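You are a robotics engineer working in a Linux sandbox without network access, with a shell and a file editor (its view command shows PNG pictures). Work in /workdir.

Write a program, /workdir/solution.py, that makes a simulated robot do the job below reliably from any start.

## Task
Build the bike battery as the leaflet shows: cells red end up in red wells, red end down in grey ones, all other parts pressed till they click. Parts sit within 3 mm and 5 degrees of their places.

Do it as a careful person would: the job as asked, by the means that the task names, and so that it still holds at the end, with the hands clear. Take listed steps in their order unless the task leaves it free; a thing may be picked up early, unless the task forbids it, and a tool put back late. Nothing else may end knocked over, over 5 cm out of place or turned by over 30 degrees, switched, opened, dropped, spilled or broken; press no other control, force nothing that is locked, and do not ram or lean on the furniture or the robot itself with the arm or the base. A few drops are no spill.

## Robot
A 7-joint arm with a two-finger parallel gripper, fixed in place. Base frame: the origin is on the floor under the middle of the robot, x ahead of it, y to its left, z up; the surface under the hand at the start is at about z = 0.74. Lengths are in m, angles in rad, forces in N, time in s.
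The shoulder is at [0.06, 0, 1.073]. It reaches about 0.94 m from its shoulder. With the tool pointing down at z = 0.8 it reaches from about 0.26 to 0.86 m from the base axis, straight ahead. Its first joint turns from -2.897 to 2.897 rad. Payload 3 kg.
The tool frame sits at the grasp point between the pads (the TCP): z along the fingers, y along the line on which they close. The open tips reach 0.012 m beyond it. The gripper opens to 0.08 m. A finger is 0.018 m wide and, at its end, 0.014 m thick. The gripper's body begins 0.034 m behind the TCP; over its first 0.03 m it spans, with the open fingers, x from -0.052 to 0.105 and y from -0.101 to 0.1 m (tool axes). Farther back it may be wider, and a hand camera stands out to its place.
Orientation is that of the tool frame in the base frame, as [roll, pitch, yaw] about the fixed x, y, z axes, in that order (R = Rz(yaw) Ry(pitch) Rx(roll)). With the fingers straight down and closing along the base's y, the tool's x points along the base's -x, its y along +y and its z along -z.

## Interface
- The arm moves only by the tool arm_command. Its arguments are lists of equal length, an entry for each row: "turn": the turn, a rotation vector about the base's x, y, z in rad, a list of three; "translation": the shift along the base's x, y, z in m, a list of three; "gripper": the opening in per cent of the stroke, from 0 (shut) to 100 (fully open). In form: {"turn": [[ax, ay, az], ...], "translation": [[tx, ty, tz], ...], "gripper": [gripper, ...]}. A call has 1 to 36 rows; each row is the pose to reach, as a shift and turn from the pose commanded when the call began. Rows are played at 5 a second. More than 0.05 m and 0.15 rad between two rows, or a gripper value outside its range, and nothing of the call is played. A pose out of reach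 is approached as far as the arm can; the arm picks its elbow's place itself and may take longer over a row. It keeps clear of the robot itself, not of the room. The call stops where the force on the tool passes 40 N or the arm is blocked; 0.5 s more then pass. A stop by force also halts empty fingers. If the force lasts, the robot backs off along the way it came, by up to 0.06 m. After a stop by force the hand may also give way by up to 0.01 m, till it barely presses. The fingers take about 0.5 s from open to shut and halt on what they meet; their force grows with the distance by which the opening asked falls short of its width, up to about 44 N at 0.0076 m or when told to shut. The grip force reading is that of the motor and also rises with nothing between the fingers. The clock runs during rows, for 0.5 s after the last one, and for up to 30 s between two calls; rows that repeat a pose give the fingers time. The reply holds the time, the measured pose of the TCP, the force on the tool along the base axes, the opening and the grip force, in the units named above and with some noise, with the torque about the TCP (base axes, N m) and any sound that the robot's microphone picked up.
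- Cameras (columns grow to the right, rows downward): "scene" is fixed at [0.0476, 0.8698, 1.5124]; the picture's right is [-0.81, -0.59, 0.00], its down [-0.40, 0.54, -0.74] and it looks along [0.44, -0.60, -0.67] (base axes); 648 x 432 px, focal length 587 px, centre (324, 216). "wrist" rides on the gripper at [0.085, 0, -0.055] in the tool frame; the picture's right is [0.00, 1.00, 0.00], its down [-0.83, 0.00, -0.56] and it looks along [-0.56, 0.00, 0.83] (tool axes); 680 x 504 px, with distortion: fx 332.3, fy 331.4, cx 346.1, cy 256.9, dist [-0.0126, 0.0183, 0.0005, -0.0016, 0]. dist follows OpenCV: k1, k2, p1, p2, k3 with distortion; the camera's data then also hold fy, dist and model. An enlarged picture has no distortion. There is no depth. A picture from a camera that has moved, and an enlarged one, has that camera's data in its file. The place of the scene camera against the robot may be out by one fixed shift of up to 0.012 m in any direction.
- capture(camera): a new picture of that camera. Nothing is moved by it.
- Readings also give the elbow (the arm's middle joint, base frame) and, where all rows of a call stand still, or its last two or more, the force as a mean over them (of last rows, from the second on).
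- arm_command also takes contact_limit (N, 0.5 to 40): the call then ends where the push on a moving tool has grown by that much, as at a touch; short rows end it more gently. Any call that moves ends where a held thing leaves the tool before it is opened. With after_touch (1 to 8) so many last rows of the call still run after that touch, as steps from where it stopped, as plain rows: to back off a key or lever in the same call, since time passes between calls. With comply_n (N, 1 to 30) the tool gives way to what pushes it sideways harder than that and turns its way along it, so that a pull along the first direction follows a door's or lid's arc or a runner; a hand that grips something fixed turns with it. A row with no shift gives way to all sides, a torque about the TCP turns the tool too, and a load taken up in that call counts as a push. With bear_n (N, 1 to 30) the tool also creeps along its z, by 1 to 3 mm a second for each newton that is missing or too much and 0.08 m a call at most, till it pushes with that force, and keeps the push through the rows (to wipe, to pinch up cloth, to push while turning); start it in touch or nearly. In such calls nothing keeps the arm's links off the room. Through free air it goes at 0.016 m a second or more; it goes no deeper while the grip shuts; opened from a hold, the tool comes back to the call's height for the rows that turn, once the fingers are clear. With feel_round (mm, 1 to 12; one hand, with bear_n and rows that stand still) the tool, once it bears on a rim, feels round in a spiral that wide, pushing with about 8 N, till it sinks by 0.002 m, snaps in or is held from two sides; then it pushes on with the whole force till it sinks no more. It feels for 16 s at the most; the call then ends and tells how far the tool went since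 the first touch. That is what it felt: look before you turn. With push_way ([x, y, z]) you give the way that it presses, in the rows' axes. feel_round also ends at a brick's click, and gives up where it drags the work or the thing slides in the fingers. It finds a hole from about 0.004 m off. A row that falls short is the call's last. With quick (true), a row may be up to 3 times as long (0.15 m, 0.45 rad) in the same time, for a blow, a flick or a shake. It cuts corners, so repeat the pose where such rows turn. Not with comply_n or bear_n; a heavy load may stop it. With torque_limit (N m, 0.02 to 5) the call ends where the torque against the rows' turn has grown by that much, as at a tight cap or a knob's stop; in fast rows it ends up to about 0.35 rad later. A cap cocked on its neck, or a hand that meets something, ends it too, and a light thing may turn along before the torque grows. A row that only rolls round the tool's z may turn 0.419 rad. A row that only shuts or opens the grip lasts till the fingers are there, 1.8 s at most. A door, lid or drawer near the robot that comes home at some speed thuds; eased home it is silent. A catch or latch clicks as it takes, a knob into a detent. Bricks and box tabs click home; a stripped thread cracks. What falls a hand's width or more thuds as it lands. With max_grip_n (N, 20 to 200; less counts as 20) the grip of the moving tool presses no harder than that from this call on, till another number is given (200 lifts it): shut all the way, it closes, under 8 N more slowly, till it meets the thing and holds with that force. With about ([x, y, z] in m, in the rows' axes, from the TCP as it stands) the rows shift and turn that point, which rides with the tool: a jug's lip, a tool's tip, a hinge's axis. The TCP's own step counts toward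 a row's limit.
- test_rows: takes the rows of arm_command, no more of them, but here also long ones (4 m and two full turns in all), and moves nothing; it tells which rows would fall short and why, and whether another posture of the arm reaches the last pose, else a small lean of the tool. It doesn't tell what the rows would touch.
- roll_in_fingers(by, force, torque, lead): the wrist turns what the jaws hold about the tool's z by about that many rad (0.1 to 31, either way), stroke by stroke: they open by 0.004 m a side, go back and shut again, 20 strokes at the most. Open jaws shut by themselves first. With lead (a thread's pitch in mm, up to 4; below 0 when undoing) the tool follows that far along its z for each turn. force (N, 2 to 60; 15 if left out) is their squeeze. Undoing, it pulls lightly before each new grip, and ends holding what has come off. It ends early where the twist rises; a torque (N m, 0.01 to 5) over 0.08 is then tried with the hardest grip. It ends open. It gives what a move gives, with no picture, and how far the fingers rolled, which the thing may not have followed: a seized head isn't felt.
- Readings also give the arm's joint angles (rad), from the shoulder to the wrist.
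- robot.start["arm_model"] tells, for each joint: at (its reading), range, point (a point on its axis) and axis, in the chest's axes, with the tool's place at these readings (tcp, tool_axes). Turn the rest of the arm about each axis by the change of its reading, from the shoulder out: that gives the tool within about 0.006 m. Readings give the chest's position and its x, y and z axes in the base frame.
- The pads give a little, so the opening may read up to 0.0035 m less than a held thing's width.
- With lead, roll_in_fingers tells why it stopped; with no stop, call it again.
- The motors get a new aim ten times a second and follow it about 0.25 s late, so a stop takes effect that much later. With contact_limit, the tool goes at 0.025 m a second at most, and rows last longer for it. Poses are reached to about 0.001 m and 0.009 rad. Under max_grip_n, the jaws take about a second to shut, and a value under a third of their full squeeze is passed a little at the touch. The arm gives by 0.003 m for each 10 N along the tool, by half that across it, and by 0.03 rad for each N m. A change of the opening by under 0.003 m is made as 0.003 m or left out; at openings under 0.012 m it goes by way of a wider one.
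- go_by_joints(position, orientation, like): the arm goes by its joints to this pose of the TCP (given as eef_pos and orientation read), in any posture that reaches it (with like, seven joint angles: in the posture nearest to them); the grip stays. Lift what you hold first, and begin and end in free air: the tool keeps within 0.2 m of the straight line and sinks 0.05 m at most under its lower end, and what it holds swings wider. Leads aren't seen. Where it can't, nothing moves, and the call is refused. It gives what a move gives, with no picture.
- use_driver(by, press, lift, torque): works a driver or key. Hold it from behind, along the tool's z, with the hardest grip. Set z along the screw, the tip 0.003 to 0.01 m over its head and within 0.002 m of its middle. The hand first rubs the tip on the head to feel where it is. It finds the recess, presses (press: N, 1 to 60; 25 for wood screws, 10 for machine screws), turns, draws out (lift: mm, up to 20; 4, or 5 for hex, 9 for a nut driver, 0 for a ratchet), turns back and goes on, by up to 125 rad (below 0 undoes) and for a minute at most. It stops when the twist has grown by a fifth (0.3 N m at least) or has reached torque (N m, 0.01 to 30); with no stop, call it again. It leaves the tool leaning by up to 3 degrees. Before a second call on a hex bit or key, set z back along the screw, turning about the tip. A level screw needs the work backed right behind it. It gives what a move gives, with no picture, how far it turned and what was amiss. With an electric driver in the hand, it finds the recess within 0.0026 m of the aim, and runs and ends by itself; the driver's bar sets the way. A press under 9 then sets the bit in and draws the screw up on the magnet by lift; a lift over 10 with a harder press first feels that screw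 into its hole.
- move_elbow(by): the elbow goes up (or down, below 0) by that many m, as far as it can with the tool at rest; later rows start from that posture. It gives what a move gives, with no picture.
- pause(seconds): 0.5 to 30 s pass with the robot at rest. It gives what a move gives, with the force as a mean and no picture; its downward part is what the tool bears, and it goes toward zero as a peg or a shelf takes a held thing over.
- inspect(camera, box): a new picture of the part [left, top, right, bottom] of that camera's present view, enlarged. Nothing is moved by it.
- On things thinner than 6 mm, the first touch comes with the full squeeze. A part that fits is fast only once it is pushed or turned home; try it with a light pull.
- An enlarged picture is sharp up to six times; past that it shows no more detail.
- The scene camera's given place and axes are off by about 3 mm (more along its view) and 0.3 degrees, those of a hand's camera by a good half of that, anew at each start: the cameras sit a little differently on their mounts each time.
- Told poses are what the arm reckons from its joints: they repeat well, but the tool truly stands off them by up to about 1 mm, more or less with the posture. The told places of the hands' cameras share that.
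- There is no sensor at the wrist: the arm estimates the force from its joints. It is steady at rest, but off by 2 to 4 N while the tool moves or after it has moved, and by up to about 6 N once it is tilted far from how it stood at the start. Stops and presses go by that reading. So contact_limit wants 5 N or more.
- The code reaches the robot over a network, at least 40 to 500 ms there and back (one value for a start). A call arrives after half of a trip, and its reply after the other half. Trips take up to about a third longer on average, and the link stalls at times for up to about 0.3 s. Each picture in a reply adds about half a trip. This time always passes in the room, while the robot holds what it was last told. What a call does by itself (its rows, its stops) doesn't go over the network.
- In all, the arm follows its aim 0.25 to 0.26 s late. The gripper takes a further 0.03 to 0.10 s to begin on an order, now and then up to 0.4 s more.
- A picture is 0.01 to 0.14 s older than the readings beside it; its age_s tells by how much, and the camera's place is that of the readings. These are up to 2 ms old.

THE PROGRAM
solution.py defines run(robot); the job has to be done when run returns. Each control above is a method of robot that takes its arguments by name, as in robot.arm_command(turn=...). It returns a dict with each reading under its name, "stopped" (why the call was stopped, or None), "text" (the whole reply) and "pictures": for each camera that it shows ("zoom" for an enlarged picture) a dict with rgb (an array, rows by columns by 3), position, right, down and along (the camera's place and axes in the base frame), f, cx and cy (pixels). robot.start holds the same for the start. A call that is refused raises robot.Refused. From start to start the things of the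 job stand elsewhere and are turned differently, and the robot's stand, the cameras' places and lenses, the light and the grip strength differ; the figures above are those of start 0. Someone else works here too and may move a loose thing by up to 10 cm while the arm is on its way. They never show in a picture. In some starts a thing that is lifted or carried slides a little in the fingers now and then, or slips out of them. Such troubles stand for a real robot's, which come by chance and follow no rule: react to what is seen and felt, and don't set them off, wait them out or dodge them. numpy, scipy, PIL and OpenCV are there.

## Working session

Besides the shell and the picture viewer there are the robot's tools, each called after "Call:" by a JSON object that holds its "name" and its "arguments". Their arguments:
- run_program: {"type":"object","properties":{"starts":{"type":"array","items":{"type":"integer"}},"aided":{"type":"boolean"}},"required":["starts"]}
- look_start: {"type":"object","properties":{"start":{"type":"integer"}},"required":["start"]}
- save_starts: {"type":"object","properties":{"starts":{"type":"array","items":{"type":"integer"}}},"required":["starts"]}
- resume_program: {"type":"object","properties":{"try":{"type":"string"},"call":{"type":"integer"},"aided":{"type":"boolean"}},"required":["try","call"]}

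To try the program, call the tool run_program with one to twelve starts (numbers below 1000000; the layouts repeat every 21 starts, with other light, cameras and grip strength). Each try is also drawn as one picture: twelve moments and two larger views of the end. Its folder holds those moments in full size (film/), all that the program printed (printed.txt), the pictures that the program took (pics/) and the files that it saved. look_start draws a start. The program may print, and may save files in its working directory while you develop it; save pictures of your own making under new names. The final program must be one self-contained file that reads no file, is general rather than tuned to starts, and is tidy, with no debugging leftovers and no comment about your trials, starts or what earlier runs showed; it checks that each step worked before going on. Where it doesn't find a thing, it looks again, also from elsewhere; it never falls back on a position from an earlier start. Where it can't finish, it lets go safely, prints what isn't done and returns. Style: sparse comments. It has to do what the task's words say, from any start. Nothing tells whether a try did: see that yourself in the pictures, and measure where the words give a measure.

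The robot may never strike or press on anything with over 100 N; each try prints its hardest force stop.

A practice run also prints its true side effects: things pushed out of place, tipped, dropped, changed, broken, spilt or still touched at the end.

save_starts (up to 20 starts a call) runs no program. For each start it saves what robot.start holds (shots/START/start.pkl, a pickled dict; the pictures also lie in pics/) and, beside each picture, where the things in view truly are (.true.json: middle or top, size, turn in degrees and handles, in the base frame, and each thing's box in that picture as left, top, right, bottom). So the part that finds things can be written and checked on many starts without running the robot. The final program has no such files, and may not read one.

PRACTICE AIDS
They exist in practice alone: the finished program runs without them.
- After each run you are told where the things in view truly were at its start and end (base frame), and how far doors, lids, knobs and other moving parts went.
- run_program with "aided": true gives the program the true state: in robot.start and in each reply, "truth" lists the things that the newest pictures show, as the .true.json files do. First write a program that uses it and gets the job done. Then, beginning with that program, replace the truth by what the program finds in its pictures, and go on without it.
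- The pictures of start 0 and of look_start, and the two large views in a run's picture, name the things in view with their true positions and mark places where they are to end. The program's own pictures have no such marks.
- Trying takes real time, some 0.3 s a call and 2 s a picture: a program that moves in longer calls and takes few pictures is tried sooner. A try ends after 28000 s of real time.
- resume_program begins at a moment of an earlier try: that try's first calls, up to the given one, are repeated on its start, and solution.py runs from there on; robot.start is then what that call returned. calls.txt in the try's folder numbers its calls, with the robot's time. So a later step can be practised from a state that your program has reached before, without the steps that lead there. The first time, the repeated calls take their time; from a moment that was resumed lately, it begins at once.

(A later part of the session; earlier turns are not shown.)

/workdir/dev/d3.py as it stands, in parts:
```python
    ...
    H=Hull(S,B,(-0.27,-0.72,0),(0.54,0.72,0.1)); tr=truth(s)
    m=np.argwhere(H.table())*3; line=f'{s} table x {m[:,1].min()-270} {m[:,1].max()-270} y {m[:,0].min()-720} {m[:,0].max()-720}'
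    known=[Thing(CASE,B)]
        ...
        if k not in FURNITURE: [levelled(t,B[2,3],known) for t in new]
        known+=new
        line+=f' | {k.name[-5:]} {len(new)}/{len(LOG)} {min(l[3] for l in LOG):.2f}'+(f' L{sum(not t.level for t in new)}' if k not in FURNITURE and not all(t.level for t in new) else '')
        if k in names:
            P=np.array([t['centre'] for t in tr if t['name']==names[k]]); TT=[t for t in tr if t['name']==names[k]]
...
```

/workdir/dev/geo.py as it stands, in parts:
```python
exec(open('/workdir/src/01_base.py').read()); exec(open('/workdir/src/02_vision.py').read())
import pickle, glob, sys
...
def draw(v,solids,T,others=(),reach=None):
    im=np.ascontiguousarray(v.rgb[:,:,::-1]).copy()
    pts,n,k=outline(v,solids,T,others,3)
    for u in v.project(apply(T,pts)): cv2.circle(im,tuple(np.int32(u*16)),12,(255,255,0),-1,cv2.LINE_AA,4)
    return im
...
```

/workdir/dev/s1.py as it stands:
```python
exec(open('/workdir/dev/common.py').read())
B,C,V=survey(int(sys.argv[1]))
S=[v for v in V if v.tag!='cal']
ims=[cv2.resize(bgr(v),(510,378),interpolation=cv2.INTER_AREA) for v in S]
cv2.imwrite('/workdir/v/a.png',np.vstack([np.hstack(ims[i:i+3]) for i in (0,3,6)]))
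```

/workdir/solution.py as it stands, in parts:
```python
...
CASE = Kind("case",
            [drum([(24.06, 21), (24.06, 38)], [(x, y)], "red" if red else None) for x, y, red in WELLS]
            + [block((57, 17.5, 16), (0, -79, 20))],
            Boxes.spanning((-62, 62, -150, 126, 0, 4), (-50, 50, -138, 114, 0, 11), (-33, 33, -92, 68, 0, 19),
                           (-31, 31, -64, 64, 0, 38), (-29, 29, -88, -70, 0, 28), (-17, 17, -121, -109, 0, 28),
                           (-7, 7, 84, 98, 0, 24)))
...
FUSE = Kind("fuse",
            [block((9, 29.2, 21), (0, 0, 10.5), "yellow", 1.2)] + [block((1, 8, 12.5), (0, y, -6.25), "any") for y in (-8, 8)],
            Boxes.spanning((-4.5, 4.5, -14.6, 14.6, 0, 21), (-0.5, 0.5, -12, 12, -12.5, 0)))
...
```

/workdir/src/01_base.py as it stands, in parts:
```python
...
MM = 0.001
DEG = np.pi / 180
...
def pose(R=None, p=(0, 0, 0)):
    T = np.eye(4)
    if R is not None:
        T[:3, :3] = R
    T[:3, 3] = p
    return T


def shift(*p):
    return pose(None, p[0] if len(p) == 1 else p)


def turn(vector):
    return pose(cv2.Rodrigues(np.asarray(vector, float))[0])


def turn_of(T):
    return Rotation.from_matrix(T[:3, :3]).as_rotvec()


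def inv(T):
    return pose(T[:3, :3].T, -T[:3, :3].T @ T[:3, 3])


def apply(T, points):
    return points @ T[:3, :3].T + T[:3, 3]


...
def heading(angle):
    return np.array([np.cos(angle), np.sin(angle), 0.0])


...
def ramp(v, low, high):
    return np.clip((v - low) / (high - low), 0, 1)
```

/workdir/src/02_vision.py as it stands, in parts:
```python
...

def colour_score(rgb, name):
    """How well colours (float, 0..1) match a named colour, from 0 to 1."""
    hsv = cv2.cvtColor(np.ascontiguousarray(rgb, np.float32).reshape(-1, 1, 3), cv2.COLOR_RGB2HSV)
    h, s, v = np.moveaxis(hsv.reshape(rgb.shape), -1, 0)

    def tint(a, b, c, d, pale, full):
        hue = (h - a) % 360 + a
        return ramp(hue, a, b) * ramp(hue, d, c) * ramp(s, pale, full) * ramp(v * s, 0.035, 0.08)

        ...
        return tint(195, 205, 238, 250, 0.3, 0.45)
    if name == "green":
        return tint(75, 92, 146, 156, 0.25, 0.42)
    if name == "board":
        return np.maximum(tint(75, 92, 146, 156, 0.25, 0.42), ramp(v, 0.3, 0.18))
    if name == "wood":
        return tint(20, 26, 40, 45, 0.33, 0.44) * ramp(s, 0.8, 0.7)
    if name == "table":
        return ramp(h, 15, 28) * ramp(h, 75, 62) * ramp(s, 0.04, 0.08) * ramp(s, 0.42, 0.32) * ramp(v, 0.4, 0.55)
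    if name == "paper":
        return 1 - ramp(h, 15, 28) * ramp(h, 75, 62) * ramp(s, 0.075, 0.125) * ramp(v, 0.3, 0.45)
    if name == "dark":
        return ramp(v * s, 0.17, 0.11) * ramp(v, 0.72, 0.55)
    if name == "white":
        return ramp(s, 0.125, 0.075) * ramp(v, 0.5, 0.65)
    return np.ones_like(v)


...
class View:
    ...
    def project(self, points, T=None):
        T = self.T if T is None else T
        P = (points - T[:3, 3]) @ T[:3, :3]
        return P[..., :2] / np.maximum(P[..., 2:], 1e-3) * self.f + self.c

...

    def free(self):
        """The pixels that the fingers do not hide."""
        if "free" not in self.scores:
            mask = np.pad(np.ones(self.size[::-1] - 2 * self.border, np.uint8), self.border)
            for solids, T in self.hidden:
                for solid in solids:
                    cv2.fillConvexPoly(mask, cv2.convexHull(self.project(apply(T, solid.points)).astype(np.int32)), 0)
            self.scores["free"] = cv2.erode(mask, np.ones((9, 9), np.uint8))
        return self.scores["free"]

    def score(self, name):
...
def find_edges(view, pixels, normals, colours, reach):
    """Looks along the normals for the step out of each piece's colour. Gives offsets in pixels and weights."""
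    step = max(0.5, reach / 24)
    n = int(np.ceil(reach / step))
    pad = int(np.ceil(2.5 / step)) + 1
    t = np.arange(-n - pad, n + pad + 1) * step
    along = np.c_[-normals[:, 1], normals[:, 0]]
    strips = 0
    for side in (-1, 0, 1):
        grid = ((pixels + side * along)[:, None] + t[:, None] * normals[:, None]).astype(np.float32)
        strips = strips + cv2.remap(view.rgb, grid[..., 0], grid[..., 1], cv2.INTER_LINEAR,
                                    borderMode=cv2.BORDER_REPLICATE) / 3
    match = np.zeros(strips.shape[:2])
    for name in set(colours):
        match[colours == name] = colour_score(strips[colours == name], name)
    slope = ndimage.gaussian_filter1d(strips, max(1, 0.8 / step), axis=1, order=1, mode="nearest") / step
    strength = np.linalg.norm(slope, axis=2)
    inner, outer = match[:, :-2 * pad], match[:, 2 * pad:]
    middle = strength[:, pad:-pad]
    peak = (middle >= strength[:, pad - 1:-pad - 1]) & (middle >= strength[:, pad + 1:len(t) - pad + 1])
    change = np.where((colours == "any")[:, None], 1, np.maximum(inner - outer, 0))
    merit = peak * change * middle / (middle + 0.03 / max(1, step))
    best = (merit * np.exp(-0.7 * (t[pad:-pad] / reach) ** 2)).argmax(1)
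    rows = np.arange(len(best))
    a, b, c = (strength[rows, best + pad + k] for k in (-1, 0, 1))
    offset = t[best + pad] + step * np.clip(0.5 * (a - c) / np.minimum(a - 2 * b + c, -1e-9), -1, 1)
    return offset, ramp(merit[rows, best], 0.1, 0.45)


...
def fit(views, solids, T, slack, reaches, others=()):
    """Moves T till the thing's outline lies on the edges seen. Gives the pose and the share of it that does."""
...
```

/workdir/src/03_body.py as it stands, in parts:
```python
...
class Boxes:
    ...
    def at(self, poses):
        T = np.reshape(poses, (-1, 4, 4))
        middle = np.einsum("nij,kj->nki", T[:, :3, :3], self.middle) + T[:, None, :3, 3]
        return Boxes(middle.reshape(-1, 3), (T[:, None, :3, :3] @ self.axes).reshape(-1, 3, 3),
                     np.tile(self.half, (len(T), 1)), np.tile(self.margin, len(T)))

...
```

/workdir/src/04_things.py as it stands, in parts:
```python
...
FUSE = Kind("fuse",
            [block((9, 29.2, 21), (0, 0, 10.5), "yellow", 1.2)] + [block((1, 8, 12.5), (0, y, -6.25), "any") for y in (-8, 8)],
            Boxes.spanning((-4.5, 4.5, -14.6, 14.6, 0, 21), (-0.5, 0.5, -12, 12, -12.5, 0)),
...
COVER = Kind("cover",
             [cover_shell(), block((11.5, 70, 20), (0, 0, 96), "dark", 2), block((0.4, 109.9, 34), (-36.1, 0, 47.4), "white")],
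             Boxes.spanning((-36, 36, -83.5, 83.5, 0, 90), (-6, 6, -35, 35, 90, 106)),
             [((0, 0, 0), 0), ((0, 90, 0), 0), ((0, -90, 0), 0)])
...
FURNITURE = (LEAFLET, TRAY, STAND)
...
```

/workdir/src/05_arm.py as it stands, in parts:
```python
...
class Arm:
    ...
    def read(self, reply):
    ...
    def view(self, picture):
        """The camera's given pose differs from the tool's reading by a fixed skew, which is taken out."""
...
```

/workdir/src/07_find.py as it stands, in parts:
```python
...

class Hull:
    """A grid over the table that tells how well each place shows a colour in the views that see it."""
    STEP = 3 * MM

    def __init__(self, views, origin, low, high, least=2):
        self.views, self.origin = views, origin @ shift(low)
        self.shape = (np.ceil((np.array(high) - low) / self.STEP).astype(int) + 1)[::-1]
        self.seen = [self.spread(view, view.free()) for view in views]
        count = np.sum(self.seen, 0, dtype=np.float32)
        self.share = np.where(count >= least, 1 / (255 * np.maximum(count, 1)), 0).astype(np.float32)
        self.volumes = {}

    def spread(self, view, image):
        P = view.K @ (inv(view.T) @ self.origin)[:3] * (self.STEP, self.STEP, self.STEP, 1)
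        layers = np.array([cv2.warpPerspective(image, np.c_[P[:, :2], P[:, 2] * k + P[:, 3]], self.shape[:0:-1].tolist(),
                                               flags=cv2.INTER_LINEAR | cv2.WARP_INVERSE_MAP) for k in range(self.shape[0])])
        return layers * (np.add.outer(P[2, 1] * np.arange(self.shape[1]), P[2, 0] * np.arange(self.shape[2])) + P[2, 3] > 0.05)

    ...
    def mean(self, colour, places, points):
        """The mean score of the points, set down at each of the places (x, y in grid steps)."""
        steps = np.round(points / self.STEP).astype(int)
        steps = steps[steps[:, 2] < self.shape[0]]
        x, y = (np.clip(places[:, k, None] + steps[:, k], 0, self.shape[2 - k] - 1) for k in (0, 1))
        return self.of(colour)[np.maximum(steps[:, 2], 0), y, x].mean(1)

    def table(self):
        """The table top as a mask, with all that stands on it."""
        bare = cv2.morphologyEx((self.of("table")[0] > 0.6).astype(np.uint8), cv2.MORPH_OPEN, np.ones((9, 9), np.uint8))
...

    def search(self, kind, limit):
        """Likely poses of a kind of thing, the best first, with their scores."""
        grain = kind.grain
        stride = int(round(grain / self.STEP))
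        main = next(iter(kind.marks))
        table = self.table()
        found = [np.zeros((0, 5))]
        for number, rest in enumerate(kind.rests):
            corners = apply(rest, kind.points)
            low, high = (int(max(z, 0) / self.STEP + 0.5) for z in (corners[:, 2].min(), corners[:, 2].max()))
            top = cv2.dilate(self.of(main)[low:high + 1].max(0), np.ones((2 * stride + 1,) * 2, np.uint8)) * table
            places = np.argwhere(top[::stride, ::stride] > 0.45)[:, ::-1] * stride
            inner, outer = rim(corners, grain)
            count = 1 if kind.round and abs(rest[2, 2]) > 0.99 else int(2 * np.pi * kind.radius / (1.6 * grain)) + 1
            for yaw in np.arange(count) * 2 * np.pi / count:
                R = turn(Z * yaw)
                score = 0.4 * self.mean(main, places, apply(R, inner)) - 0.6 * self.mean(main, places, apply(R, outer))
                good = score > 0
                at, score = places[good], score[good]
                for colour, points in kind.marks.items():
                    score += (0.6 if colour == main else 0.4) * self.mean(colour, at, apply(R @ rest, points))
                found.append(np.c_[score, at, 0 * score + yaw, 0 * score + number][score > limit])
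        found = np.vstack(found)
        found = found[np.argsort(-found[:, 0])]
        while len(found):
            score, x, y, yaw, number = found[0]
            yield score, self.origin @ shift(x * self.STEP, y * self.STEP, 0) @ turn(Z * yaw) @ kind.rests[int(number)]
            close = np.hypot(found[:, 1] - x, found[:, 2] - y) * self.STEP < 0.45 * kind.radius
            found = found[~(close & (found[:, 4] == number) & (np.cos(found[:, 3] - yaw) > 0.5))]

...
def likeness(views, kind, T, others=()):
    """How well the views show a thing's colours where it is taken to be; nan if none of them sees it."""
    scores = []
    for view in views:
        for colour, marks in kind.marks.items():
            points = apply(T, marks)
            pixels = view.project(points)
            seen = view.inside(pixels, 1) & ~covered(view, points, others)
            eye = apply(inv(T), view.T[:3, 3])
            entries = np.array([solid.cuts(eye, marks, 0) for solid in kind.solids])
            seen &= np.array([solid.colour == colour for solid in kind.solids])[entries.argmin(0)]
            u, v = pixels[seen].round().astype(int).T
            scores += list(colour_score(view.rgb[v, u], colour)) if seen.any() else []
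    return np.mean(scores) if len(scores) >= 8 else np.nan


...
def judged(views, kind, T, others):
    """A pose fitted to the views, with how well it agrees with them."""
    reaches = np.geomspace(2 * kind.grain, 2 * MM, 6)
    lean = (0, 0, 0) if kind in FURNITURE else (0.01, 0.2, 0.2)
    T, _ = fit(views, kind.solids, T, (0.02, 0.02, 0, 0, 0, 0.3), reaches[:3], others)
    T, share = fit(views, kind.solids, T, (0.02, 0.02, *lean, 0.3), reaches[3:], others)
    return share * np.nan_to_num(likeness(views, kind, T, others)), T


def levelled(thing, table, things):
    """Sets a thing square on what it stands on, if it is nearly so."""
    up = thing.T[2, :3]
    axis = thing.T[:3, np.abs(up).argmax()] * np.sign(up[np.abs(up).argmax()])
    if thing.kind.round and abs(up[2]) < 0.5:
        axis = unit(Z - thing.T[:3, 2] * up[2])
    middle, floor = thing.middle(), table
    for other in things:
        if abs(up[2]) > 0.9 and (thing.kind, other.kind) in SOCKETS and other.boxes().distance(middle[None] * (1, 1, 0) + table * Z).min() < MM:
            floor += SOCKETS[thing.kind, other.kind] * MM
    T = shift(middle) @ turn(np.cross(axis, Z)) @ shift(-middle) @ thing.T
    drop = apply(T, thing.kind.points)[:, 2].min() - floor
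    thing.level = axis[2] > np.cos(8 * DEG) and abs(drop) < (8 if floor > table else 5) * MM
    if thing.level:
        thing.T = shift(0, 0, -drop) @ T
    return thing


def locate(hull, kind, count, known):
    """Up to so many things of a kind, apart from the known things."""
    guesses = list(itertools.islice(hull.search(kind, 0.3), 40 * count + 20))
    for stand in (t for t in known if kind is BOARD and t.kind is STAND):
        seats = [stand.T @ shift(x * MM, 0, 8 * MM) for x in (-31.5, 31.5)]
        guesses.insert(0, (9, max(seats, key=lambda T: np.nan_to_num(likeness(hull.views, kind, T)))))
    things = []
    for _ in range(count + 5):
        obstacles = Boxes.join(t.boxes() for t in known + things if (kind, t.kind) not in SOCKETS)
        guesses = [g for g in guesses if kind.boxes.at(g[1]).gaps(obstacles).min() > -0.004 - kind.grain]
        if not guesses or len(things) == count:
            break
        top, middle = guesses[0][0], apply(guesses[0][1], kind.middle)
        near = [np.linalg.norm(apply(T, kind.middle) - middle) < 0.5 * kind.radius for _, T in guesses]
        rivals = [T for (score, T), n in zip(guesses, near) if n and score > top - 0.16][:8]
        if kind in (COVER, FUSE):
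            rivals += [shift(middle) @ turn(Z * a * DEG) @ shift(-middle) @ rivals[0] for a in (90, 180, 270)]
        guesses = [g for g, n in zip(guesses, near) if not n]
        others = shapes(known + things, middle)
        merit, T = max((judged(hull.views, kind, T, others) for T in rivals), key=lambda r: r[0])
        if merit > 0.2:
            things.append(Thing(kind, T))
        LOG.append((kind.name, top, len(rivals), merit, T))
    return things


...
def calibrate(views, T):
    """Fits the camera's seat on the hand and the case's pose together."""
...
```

View /workdir/v/a.png

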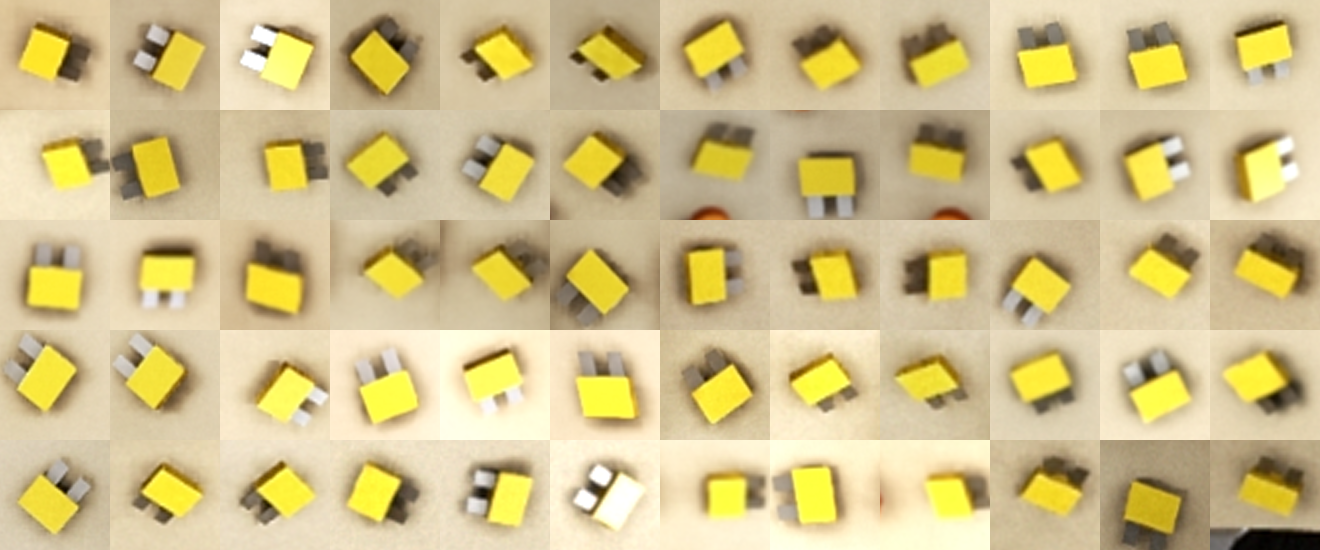

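```bash
cd /workdir && python - <<'EOF'
import re
def sub(path, a, b, n=1):
    s=open(path).read(); assert s.count(a)>=1, (path,a); open(path,'w').write(s.replace(a,b) if n==0 else s.replace(a,b,n))
sub('src/02_vision.py','''        return ramp(h, 15, 28) * ramp(h, 75, 62) * ramp(s, 0.04, 0.08) * ramp(s, 0.42, 0.32) * ramp(v, 0.4, 0.55)
''','''        beige = ramp(h, 15, 28) * ramp(h, 75, 62) * ramp(s, 0.04, 0.08) * ramp(v, 0.4, 0.55)
        return np.maximum(beige, ramp(v, 0.88, 0.96)) * ramp(s, 0.42, 0.32)
''')
sub('src/02_vision.py','''        return ramp(v * s, 0.17, 0.11) * ramp(v, 0.72, 0.55)
''','''        return ramp(v * s, 0.17, 0.11) * ramp(v, 0.72, 0.55) * (1 - ramp(s, 0.2, 0.3) * ramp(v, 0.16, 0.28))
''')
sub('src/02_vision.py','''np.where((colours == "any")[:, None], 1,''','''np.where(np.isin(colours, PLAIN)[:, None], 1,''')
sub('src/02_vision.py','''def colour_score(rgb, name):''','''PLAIN = ("any", "metal")


def colour_score(rgb, name):''')
sub('src/04_things.py','''(0, y, -6.25), "any")''','''(0, y, -6.25), "metal")''')
sub('src/07_find.py','''                for colour, points in kind.marks.items():
                    score += (0.6 if colour == main else 0.4) * self.mean(colour, at, apply(R @ rest, points))
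''','''                for colour in set(kind.marks) - set(PLAIN):
                    score += (0.6 if colour == main else 0.4) * self.mean(colour, at, apply(R @ rest, kind.marks[colour]))
''')
sub('src/07_find.py','''            u, v = pixels[seen].round().astype(int).T
            scores += list(colour_score(view.rgb[v, u], colour)) if seen.any() else []
''','''            if not seen.any():
                continue
            shown = view.at(pixels[seen])
            if colour == "metal":
                ring = apply(T, kind.middle) + 1.4 * kind.radius * np.array([heading(a) for a in np.arange(0, 6.2, 0.2)])
                ground = np.median(view.at(view.project(ring)), 0)
                contrast = np.abs(shown - ground).max(1) + np.abs(np.ptp(shown - ground, axis=1))
                scores += list(ramp(contrast / ground.max(), 0.1, 0.3))
            else:
                scores += list(colour_score(shown, colour))
''')
sub('src/02_vision.py','''    def free(self):''','''    def at(self, pixels):
        u, v = np.clip(pixels.round(), 0, self.size - 1).astype(int).T
        return self.rgb[v, u]

    def silhouette(self, shapes):
        mask = np.zeros(self.size[::-1], np.uint8)
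        for solids, T in shapes:
            for solid in solids:
                corners = self.project(apply(T, solid.points)).clip(-1e4, 1e4)
                cv2.fillConvexPoly(mask, cv2.convexHull(corners.astype(np.int32)), 1)
        return mask

    def free(self):''')
sub('src/02_vision.py','''    def free(self):
        """The pixels that the fingers do not hide."""
        if "free" not in self.scores:
            mask = np.pad(np.ones(self.size[::-1] - 2 * self.border, np.uint8), self.border)
            for solids, T in self.hidden:
                for solid in solids:
                    cv2.fillConvexPoly(mask, cv2.convexHull(self.project(apply(T, solid.points)).astype(np.int32)), 0)
            self.scores["free"] = cv2.erode(mask, np.ones((9, 9), np.uint8))
        return self.scores["free"]
''','''    def free(self, others=()):
        """The pixels that neither the fingers nor the other things take up."""
        mask = np.pad(np.ones(self.size[::-1] - 2 * self.border, np.uint8), self.border)
        return cv2.erode(mask & (1 - self.silhouette(self.hidden)), np.ones((9, 9), np.uint8)) & (1 - self.silhouette(others))
''')
sub('src/07_find.py','''        self.seen = [self.spread(view, view.free()) for view in views]
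        count = np.sum(self.seen, 0, dtype=np.float32)
        self.share = np.where(count >= least, 1 / (255 * np.maximum(count, 1)), 0).astype(np.float32)
        self.volumes = {}
''','''        self.least = least
        self.look_past(())
        self.top = self.table()

    def look_past(self, others):
        self.seen = [self.spread(view, view.free(others)) for view in self.views]
        count = np.sum(self.seen, 0, dtype=np.float32)
        self.share = np.where(count >= self.least, 1 / (255 * np.maximum(count, 1)), 0).astype(np.float32)
        self.volumes = {}
''')
sub('src/07_find.py','''        table = self.table()
        found''','''        found''')
sub('src/07_find.py','''np.uint8)) * table''','''np.uint8)) * self.top''')
sub('src/07_find.py','''    reaches = np.geomspace(2 * kind.grain, 2 * MM, 6)
    lean = (0, 0, 0) if kind in FURNITURE else (0.01, 0.2, 0.2)
    T, _ = fit(views, kind.solids, T, (0.02, 0.02, 0, 0, 0, 0.3), reaches[:3], others)
    T, share = fit(views, kind.solids, T, (0.02, 0.02, *lean, 0.3), reaches[3:], others)
    return share * np.nan_to_num(likeness(views, kind, T, others)), T
''','''    reaches = np.geomspace(2 * kind.grain, 2 * MM, 5)
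    T, share = fit(views, kind.solids, T, FLAT, reaches, others)
    merit = share * np.nan_to_num(likeness(views, kind, T, others))
    if kind in FURNITURE:
        return merit, T
    leaning, share = fit(views, kind.solids, T, LOOSE, reaches[[1, 2, 3, 4, 4]], others)
    return max((merit, T), (0.8 * share * np.nan_to_num(likeness(views, kind, leaning, others)), leaning), key=lambda r: r[0])
''')
sub('src/07_find.py','''class Hull:''','''FLAT = (0.02, 0.02, 0, 0, 0, 0.3)
LOOSE = (0.02, 0.02, 0.01, 0.2, 0.2, 0.3)


class Hull:''')
sub('src/07_find.py','''        if merit > 0.2:''','''        if merit > (0.1 if top == 9 else 0.2):''')
sub('dev/d3.py','''        known+=new
''','''        known+=new
        if k is COVER: H.look_past([(t.kind.solids,t.T) for t in known[1:]])
''')
sub('dev/d3.py','H.table()','H.top',0)
EOF
export OMP_NUM_THREADS=1 OPENBLAS_NUM_THREADS=1
(python dev/d3.py 0 1 2 3 4 5 6 7 8 9 > /tmp/a.txt 2>&1 &  python dev/d3.py 10 11 12 13 14 15 16 17 18 19 > /tmp/b.txt 2>&1; wait); cat /tmp/a.txt /tmp/b.txt | cut -c1-330 | sed 's/table x [^|]*//; s/aflet 1.1//; s/ 1\/1//g'
python -c "
import cv2,numpy as np
im=[cv2.imread(f'/workdir/v/s{s:02d}.png') for s in range(20)]
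cv2.imwrite('/workdir/v/a.png',np.vstack([np.hstack(im[i:i+4]) for i in range(0,20,4)]))"
```

```text
0 |  0.82 | cover 0.90 x | tray 0.32 | stand 0.62 | cell 10/10 0.42 e1.6 | ridge 5/5 0.73 e1.2 | fuse 0.80 x | t cap 0.98 z | board 0.40 e0.6 16s
1 |  0.81 | cover 0.88 x | tray 0.47 | stand 0.49 | cell 10/10 0.42 e1.1 | ridge 5/5 0.67 e1.1 | fuse 0.79 x | t cap 0.99 z | board 0.39 e0.7 17s
2 |  0.77 | cover 0.80 x | tray 0.33 | stand 0.47 | cell 10/10 0.29 e1.3 | ridge 5/5 0.81 e2.3 | fuse 0.70 x | t cap 0.96 z | board 0.33 e1.6 16s
3 |  0.88 | cover 0.72 z | tray 0.39 | stand 0.63 | cell 10/11 0.11 e1.0 | ridge 5/5 0.86 e1.4 | fuse 0.83 x | t cap 0.98 z | board 0.39 e1.0 16s
4 |  0.86 | cover 0.85 x | tray 0.30 | stand 0.52 | cell 10/10 0.37 e1.4 | ridge 5/5 0.62 e1.0 | fuse 0.42 x | t cap 0.98 z | board 0.39 e0.7 15s
5 |  0.73 | cover 0.87 x | tray 0.41 | stand 0.59 | cell 10/10 0.40 e1.3 | ridge 5/5 0.74 e1.6 | fuse 0.80 x | t cap 0.95 z | board 0.37 e0.6 15s
6 |  0.68 | cover 0.69 x | tray 0.29 | stand 0.55 | cell 10/10 0.37 e2.4 | ridge 5/5 0.71 e2.8 | fuse 0.36 x | t cap 0.78 z | board 0.28 e2.2 16s
7 |  0.70 | cover 0.80 x | tray 0.39 | stand 0.62 | cell 10/10 0.33 e1.4 | ridge 5/5 0.65 e2.7 | fuse 0.68 x | t cap 0.90 z | board 0.29 e0.9 15s
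8 |  0.69 | cover 0.73 x | tray 0.30 | stand 0.39 | cell 10/11 0.06 e1.2 | ridge 5/5 0.63 e2.3 | fuse 0.76 x | t cap 0.72 x | board 0.29 e0.9 17s
9 |  0.68 | cover 0.80 x | tray 0.35 | stand 0.54 | cell 10/10 0.42 e1.0 | ridge 5/5 0.76 e0.8 | fuse 0.44 x | t cap 0.97 z | board 0.37 e1.0 16s
10 |  0.84 | cover 0.86 x | tray 0.40 | stand 0.47 | cell 10/10 0.30 e1.4 | ridge 5/5 0.75 e1.2 | fuse 0.88 x | t cap 0.92 z | board 0.19 e3.8 15s
11 |  0.63 | cover 0.79 x | tray 0.37 | stand 0.57 | cell 10/10 0.36 e1.3 | ridge 5/5 0.57 e1.8 | fuse 0.48 x | t cap 0.96 z | board 0.33 e0.6 16s
12 |  0.80 | cover 0.86 x | tray 0.39 | stand 0.50 | cell 10/10 0.42 e1.1 | ridge 5/5 0.67 e1.8 | fuse 0.58 x | t cap 0.99 z | board 0.35 e1.0 16s
13 |  0.83 | cover 0.79 x | tray 0.41 | stand 0.61 | cell 10/10 0.31 e0.9 | ridge 5/5 0.66 e0.6 | fuse 0.75 x | t cap 0.95 z | board 0.35 e0.7 16s
14 |  0.80 | cover 0.83 x | tray 0.44 | stand 0.51 | cell 10/10 0.36 e1.0 | ridge 5/5 0.72 e1.2 | fuse 0.85 x | t cap 0.94 z | board 0.33 e1.3 17s
15 |  0.88 | cover 0.72 x | tray 0.50 | stand 0.68 | cell 10/10 0.40 e1.7 | ridge 5/5 0.54 e1.4 | fuse 0.77 x | t cap 0.96 z | board 0.32 e0.4 16s
16 |  0.72 | cover 0.87 x | tray 0.37 | stand 0.56 | cell 10/10 0.39 e0.9 | ridge 5/5 0.65 e1.0 | fuse 0.90 x | t cap 0.98 z | board 0.43 e0.3 16s
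17 |  0.73 | cover 0.87 x | tray 0.47 | stand 0.57 | cell 10/10 0.43 L1 e2.4 | ridge 5/5 0.75 e1.7 | fuse 0.69 x | t cap 0.95 z | board 0.33 e1.3 15s
18 |  0.77 | cover 0.60 x | tray 0.23 | stand 0.53 | cell 6/13 0.02 e5.0 | ridge 5/5 0.52 L1 e16.5 | fuse 0.35 L1 x | t cap 0.77 x | board 0.28 e2.1 18s
19 |  0.71 | cover 0.65 x | tray 0.24 | stand 0.52 | cell 10/10 0.46 e2.8 | ridge 5/5 0.57 e3.0 | fuse 0.41 L1 x | t cap 0.72 z | board 0.35 e2.3 16s
```

View /workdir/v/a.png

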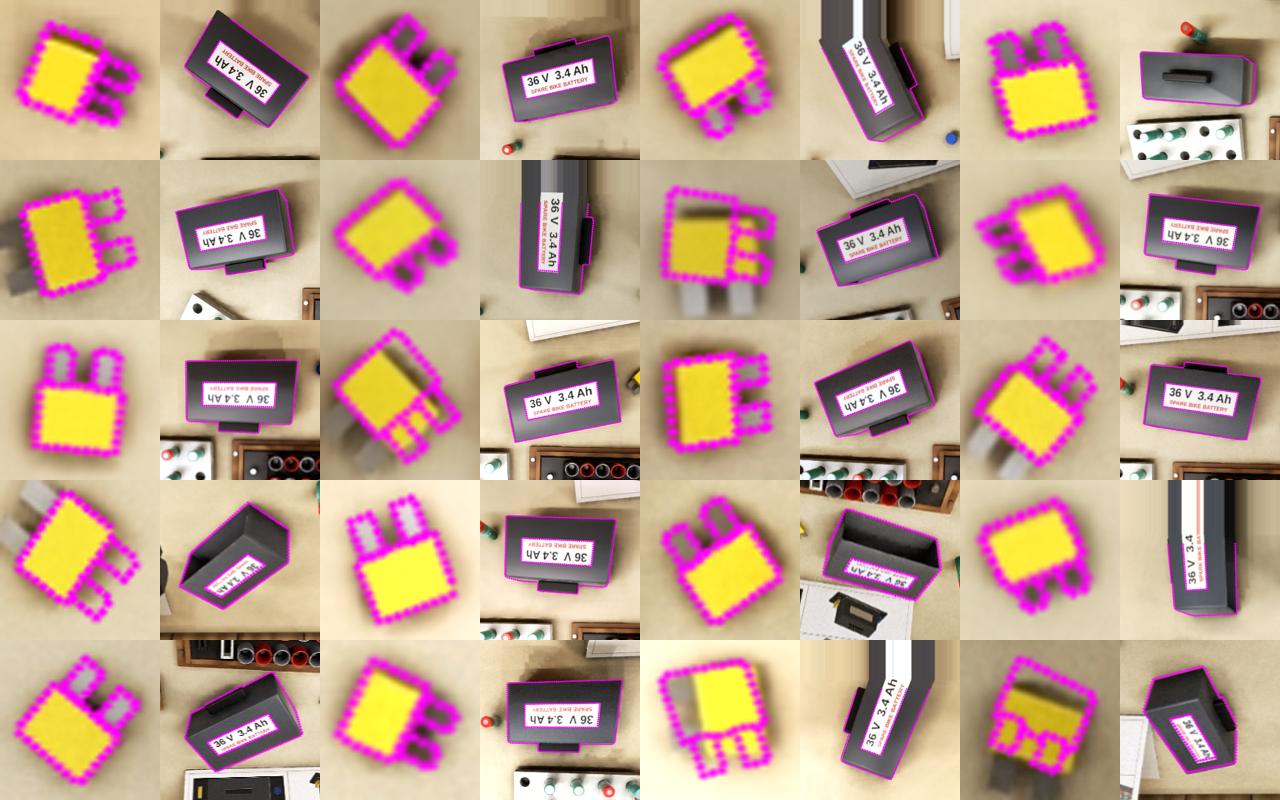

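```bash
cd /workdir && cat > dev/ed.py <<'EOF'
def sub(path, a, b, n=1):
    path='/workdir/src/'+[f for f in __import__('os').listdir('/workdir/src') if f.startswith(path)][0] if len(path)==2 else path
    s=open(path).read(); assert s.count(a)>=1, (path,a); open(path,'w').write(s.replace(a,b) if n==0 else s.replace(a,b,n))
EOF
python - <<'EOF'
exec(open('/workdir/dev/ed.py').read())
sub('07','''        if kind in (COVER, FUSE):
            rivals += [shift(middle) @ turn(Z * a * DEG) @ shift(-middle) @ rivals[0] for a in (90, 180, 270)]
''','')
sub('07','''        if merit > (0.1''','''        if kind in (COVER, FUSE):
            merit, T = max([(merit, T)] + [judged(hull.views, kind, t, others) for t in quarter_turns(kind, T)], key=lambda r: r[0])
        if merit > (0.1''')
sub('07','''def levelled(''','''def quarter_turns(kind, T):
    """The thing lying flat with its body in the same place, facing each of the four ways."""
    body, rest = kind.solids[0].middle, kind.rests[0 if kind is FUSE else int(abs(T[2, 2]) < 0.7) * (1 if T[2, 0] < 0 else 2)]
    yaw = np.arctan2(-T[0, 1], T[1, 1]) if abs(T[2, 1]) < 0.7 else np.arctan2(-T[0, 0], T[1, 0])
    turned = [pose((turn(Z * (yaw + a * DEG)) @ rest)[:3, :3]) for a in (0, 90, 180, 270)]
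    return [shift(apply(T, body)) @ R @ shift(-body) for R in turned]


def levelled(''')
EOF
export OMP_NUM_THREADS=1 OPENBLAS_NUM_THREADS=1; python dev/s1.py 18; (python dev/d3.py 4 6 9 > /tmp/a.txt 2>&1 &  python dev/d3.py 11 12 19 > /tmp/b.txt 2>&1; wait); cat /tmp/a.txt /tmp/b.txt | cut -c1-330 | sed 's/table x [^|]*//; s/aflet 1.1//; s/ 1\/1//g'
```

```text
4 |  0.86 | cover 0.85 x | tray 0.30 | stand 0.52 | cell 10/10 0.37 e1.4 | ridge 5/5 0.62 e1.0 | fuse 0.83 x | t cap 0.98 z | board 0.39 e0.7 16s
6 |  0.68 | cover 0.69 x | tray 0.29 | stand 0.55 | cell 10/10 0.37 e2.4 | ridge 5/5 0.71 e2.8 | fuse 0.63 x | t cap 0.78 z | board 0.28 e2.2 18s
9 |  0.68 | cover 0.80 x | tray 0.35 | stand 0.54 | cell 10/10 0.42 e1.0 | ridge 5/5 0.76 e0.8 | fuse 0.86 x | t cap 0.97 z | board 0.37 e1.0 18s
11 |  0.63 | cover 0.79 x | tray 0.37 | stand 0.57 | cell 10/10 0.36 e1.3 | ridge 5/5 0.57 e1.8 | fuse 0.80 x | t cap 0.96 z | board 0.33 e0.6 16s
12 |  0.80 | cover 0.86 x | tray 0.39 | stand 0.50 | cell 10/10 0.42 e1.1 | ridge 5/5 0.67 e1.8 | fuse 0.81 x | t cap 0.99 z | board 0.35 e1.0 17s
19 |  0.71 | cover 0.81 x | tray 0.24 | stand 0.52 | cell 10/10 0.46 e2.8 | ridge 5/5 0.57 e3.0 | fuse 0.71 x | t cap 0.72 z | board 0.35 e2.3 18s
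```

View /workdir/v/a.png

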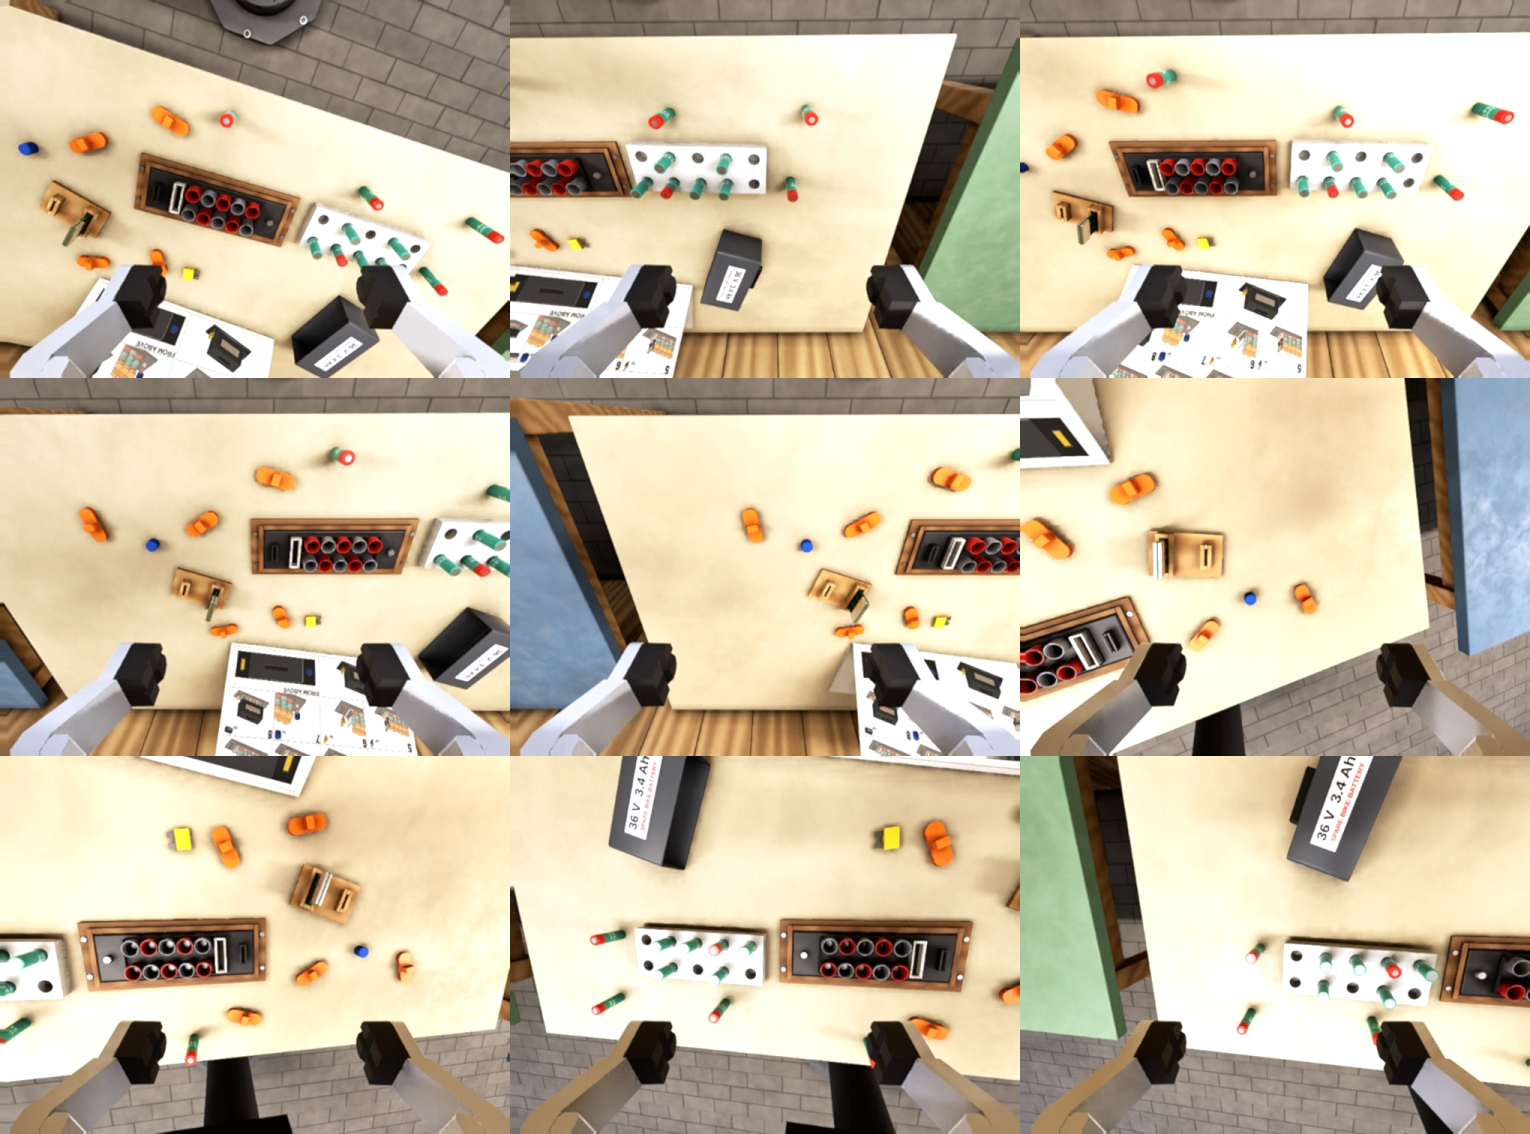

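```bash
cd /workdir && for s in $(seq 0 19); do echo -n "$s "; grep -h -E "^cal|skip" runs/00[89]_start$s/printed.txt | tr '\n' ' '; echo; done
```

```text
0 cal [539.58 192.37 739.72] [0.   0.   0.09] [-1.36 -1.21 -1.96] [-0.08 -0.04 -0.12] 0.67 8 70.8 
1 cal [539.43 142.32 739.54] [0.   0.   0.06] [ 0.95 -1.09 -1.42] [-0.02 -0.02 -0.13] 0.65 8 59.1 
2 cal [ 518.21 -175.4   739.23] [  0.     0.   -44.82] [-1.42 -1.88  1.71] [-0.45  0.24  0.22] 0.63 8 63.6 
3 cal [589.45 142.   739.97] [ 0.    0.   -0.01] [-0.77  0.51 -0.95] [-0.04 -0.04  0.02] 0.65 8 52.4 
4 cal [490.39 191.38 739.57] [ 0.    0.   -0.06] [-0.85 -0.21  1.38] [0.14 0.04 0.06] 0.72 8 59.7 
5 cal [539.9   91.95 740.42] [0.   0.   0.04] [-0.14 -0.46 -0.64] [-0.1   0.01  0.04] 0.7 8 56.7 
6 cal [528.84 306.07 739.35] [ 0.    0.   45.32] [-0.45 -1.77  1.16] [-0.05  0.21 -0.28] 0.66 8 62.9 
7 cal [590.13 191.8  740.13] [0.   0.   0.03] [-0.64 -1.32 -0.3 ] [-0.3   0.15 -0.04] 0.68 8 53.6 
8 cal [422.3  482.53 739.43] [ 0.    0.   45.08] [-2.1  -1.59  1.71] [-0.44  0.13 -0.01] 0.61 8 55.4 
9 cal [352.06 411.25 739.86] [ 0.  0. 45.] [ 1.08 -0.96  0.21] [-0.16  0.14  0.07] 0.71 8 58.0 
10 cal [352.05 482.13 740.13] [ 0.  0. 45.] [ 1.02 -1.13  3.42] [-0.    0.08  0.26] 0.69 8 60.7 
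11 cal [589.87 241.99 739.96] [0.   0.   0.05] [ 0.31 -1.32 -1.72] [-0.28  0.04 -0.03] 0.7 8 64.1 
12 cal [540.1   42.41 739.92] [0.   0.   0.14] [-0.65 -1.89  1.72] [-0.09 -0.   -0.04] 0.7 8 62.4 
13 cal [ 191.83 -540.09  739.41] [  0.   0. -90.] [-0.76  0.5  -5.51] [ 0.05  0.06 -0.07] 0.6 8 57.5 
14 skip 170 -30 cal [422.38 482.03 739.3 ] [ 0.    0.   44.94] [-0.73 -1.39 -0.96] [0.05 0.15 0.23] 0.68 7 53.1 
15 cal [590.23 191.82 740.34] [0.   0.   0.03] [ 0.86 -1.12  1.14] [0.13 0.04 0.04] 0.68 8 57.2 
16 cal [540.02  92.47 739.88] [0.   0.   0.07] [-0.44  1.24  1.94] [ 0.04 -0.1   0.07] 0.69 8 64.3 
17 cal [589.93 142.92 740.21] [0.   0.   0.13] [-1.59  0.18  0.96] [-0.11  0.1  -0.13] 0.71 8 58.0 
18 cal [588.83  92.81 740.6 ] [0.   0.   0.15] [-0.51 -2.48 -0.05] [-0.48 -0.15 -0.16] 0.61 8 58.2 
19 cal [490.69 140.98 739.96] [ 0.    0.   -0.15] [ 1.22 -0.12  1.41] [-0.35  0.05  0.  ] 0.71 8 58.9 
```

```bash
cd /workdir && cat > dev/s3.py <<'EOF'
exec(open('/workdir/dev/common.py').read())
for s in map(int,sys.argv[1:]):
    B,C,V=survey(s)
    print(s)
    tr=[t for t in truth(s) if t['name']=='cell bridge']
    for v in V:
        T,share=fit([v],CASE.solids,B,(0.02,0.02,0,0,0,0.1),np.array([6,4,3,2,1.5])*MM)
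        print(v.tag,(T[:3,3]-B[:3,3])/MM,round(share,2),'f',v.f.round(1),'c',v.c.round(1),'eye',apply(inv(B),v.T[:3,3])/MM)
EOF
export OMP_NUM_THREADS=1 OPENBLAS_NUM_THREADS=1; python dev/s3.py 18 0
```

```text
18
first [ 2.4  -0.93  0.  ] 0.73 f [332.3 331.4] c [345.6 256.4] eye [-216.4     5.3   418.37]
cal [ 0.41 -0.63  0.  ] 0.81 f [656.5 656.5] c [575.6 398.9] eye [ 27.15 116.19 227.64]
cal [ 0.06 -0.03  0.  ] 0.81 f [816.3 816.3] c [390.4 474. ] eye [-181.1     0.78  175.89]
cal [-0.02  0.07  0.  ] 0.68 f [763.8 763.8] c [ -2.5 411.3] eye [ -87.01 -100.17  227.94]
cal [-0.03  0.04  0.  ] 0.72 f [911.9 911.9] c [764.7 156.1] eye [-165.99  101.54  217.44]
cal [0.25 0.43 0.  ] 0.78 f [788.2 788.2] c [341.2 227.6] eye [   0.8  -166.87  217.85]
cal [0.09 0.19 0.  ] 0.8 f [649.5 649.5] c [341.6 438.4] eye [  2.05  11.65 264.45]
cal [ 0.76 -1.37  0.  ] 0.67 f [761.2 761.2] c [670.8 423.2] eye [  69.17 -113.64  227.95]
cal [-0.05 -0.04  0.  ] 0.73 f [795.2 795.2] c [ 97.6 483.9] eye [189.48  17.61 176.09]
survey [ 3.24 -2.8   0.  ] 0.75 f [332.3 331.4] c [345.6 256.4] eye [-198.8   401.43  418.58]
survey [ 2.72 -2.06  0.  ] 0.8 f [332.3 331.4] c [345.6 256.4] eye [-200.57  141.24  417.77]
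survey [2.21 1.65 0.  ] 0.79 f [332.3 331.4] c [345.6 256.4] eye [-201.49 -138.28  417.97]
survey [2.4  2.39 0.  ] 0.66 f [332.3 331.4] c [345.6 256.4] eye [-203.86 -399.57  418.17]
survey [1.34 0.34 0.  ] 0.73 f [332.3 331.4] c [345.6 256.4] eye [ 142.02 -329.32  419.19]
survey [-0.33 -0.63  0.  ] 0.76 f [332.3 331.4] c [345.6 256.4] eye [103.35 -79.35 419.41]
survey [-3.48 -1.6   0.  ] 0.73 f [332.3 331.4] c [345.6 256.4] eye [103.06  80.82 419.48]
survey [-0.75 -1.68  0.  ] 0.78 f [332.3 331.4] c [345.6 256.4] eye [145.48 330.12 419.06]
0
first [0.3  1.09 0.  ] 0.85 f [332.3 331.4] c [345.6 256.4] eye [-173.06  -76.24  421.64]
cal [0.41 0.04 0.  ] 0.84 f [659.2 659.2] c [575.6 398.4] eye [ 24.5  117.66 230.82]
cal [ 0.02 -0.02  0.  ] 0.79 f [816.6 816.6] c [390.5 472.9] eye [-183.74    1.47  178.33]
cal [0.03 0.03 0.  ] 0.7 f [766.7 766.7] c [ -2.7 410.7] eye [-87.9  -99.17 230.71]
cal [ 0.02 -0.06  0.  ] 0.74 f [916.8 916.8] c [764.2 154.2] eye [-167.5   101.15  221.51]
cal [-0.08  0.01  0.  ] 0.79 f [790.9 790.9] c [340.1 229.9] eye [   0.67 -164.25  221.01]
cal [-0.01  0.01  0.  ] 0.79 f [653.4 653.4] c [339.6 438.5] eye [  1.44  14.95 268.11]
cal [ 0.01 -0.01  0.  ] 0.65 f [757.9 757.9] c [669.3 425.8] eye [  68.39 -109.16  231.52]
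cal [0.37 0.21 0.  ] 0.75 f [789.5 789.5] c [ 96.9 483.5] eye [188.98  20.82 178.84]
survey [0.4  0.16 0.  ] 0.8 f [332.3 331.4] c [345.6 256.4] eye [-202.98  400.9   421.24]
survey [ 0.49 -0.15  0.  ] 0.82 f [332.3 331.4] c [345.6 256.4] eye [-202.58  141.41  421.63]
survey [0.27 1.2  0.  ] 0.83 f [332.3 331.4] c [345.6 256.4] eye [-202.5  -138.3   420.12]
survey [-0.13  1.5   0.  ] 0.71 f [332.3 331.4] c [345.6 256.4] eye [-202.38 -398.71  421.04]
survey [-2.37 -0.67  0.  ] 0.78 f [332.3 331.4] c [345.6 256.4] eye [ 141.36 -325.86  421.99]
survey [ 1.2  -1.01  0.  ] 0.86 f [332.3 331.4] c [345.6 256.4] eye [101.17 -75.59 421.66]
survey [-0.9  -0.52  0.  ] 0.76 f [332.3 331.4] c [345.6 256.4] eye [101.31  84.79 421.7 ]
survey [1.27 1.5  0.  ] 0.77 f [332.3 331.4] c [345.6 256.4] eye [141.25 334.33 422.03]
```

```bash
cd /workdir && cat > dev/s4.py <<'EOF'
exec(open('/workdir/dev/common.py').read())
s=int(sys.argv[1])
B,C,V=survey(s)
for v in V: v.T=v.told
B2,C2,share=calibrate(V,B)
print(B2[:3,3]/MM,C2[:3,3]/MM,turn_of(C2)/DEG,share)
for v in V:
    T,share=fit([v],CASE.solids,B2,(0.02,0.02,0,0,0,0.1),np.array([6,4,3,2,1.5,1,0.7])*MM)
    print(v.tag,(T[:3,3]-B2[:3,3])/MM,round(share,2))
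cal=[v for v in V if v.tag=='cal']
ims=[]
for k in (0,6,1,3):
    v=cal[k]; im=draw(v,CASE.solids,B2); u=v.project(apply(B2,np.array([[0,0,0.035]])))[0]
    ims.append(cv2.resize(cv2.getRectSubPix(im,(380,380),tuple(u)),(570,570),interpolation=cv2.INTER_CUBIC))
cv2.imwrite('/workdir/v/a.png',np.vstack([np.hstack(ims[:2]),np.hstack(ims[2:])]))
EOF
export OMP_NUM_THREADS=1 OPENBLAS_NUM_THREADS=1; python dev/s4.py 18
```

```text
[588.94  92.74 740.51] [-0.12 -1.06  0.3 ] [-0.1  -0.25 -0.17] 0.5351320966835301
first [ 0.88 -1.49  0.  ] 0.72
cal [ 0.25 -0.76  0.  ] 0.81
cal [ 0.04 -0.01  0.  ] 0.8
cal [-0.02  0.06  0.  ] 0.68
cal [-0.34  0.18  0.  ] 0.71
cal [0.29 0.02 0.  ] 0.8
cal [-0.01  0.08  0.  ] 0.81
cal [ 0.55 -1.17  0.  ] 0.74
cal [0.14 0.15 0.  ] 0.7
survey [ 1.56 -3.04  0.  ] 0.74
survey [ 1.08 -2.2   0.  ] 0.8
survey [0.64 0.94 0.  ] 0.75
survey [0.81 0.73 0.  ] 0.64
survey [ 2.39 -0.42  0.  ] 0.75
survey [ 0.71 -0.42  0.  ] 0.76
survey [-2.49 -0.84  0.  ] 0.76
survey [0.95 0.45 0.  ] 0.78
```

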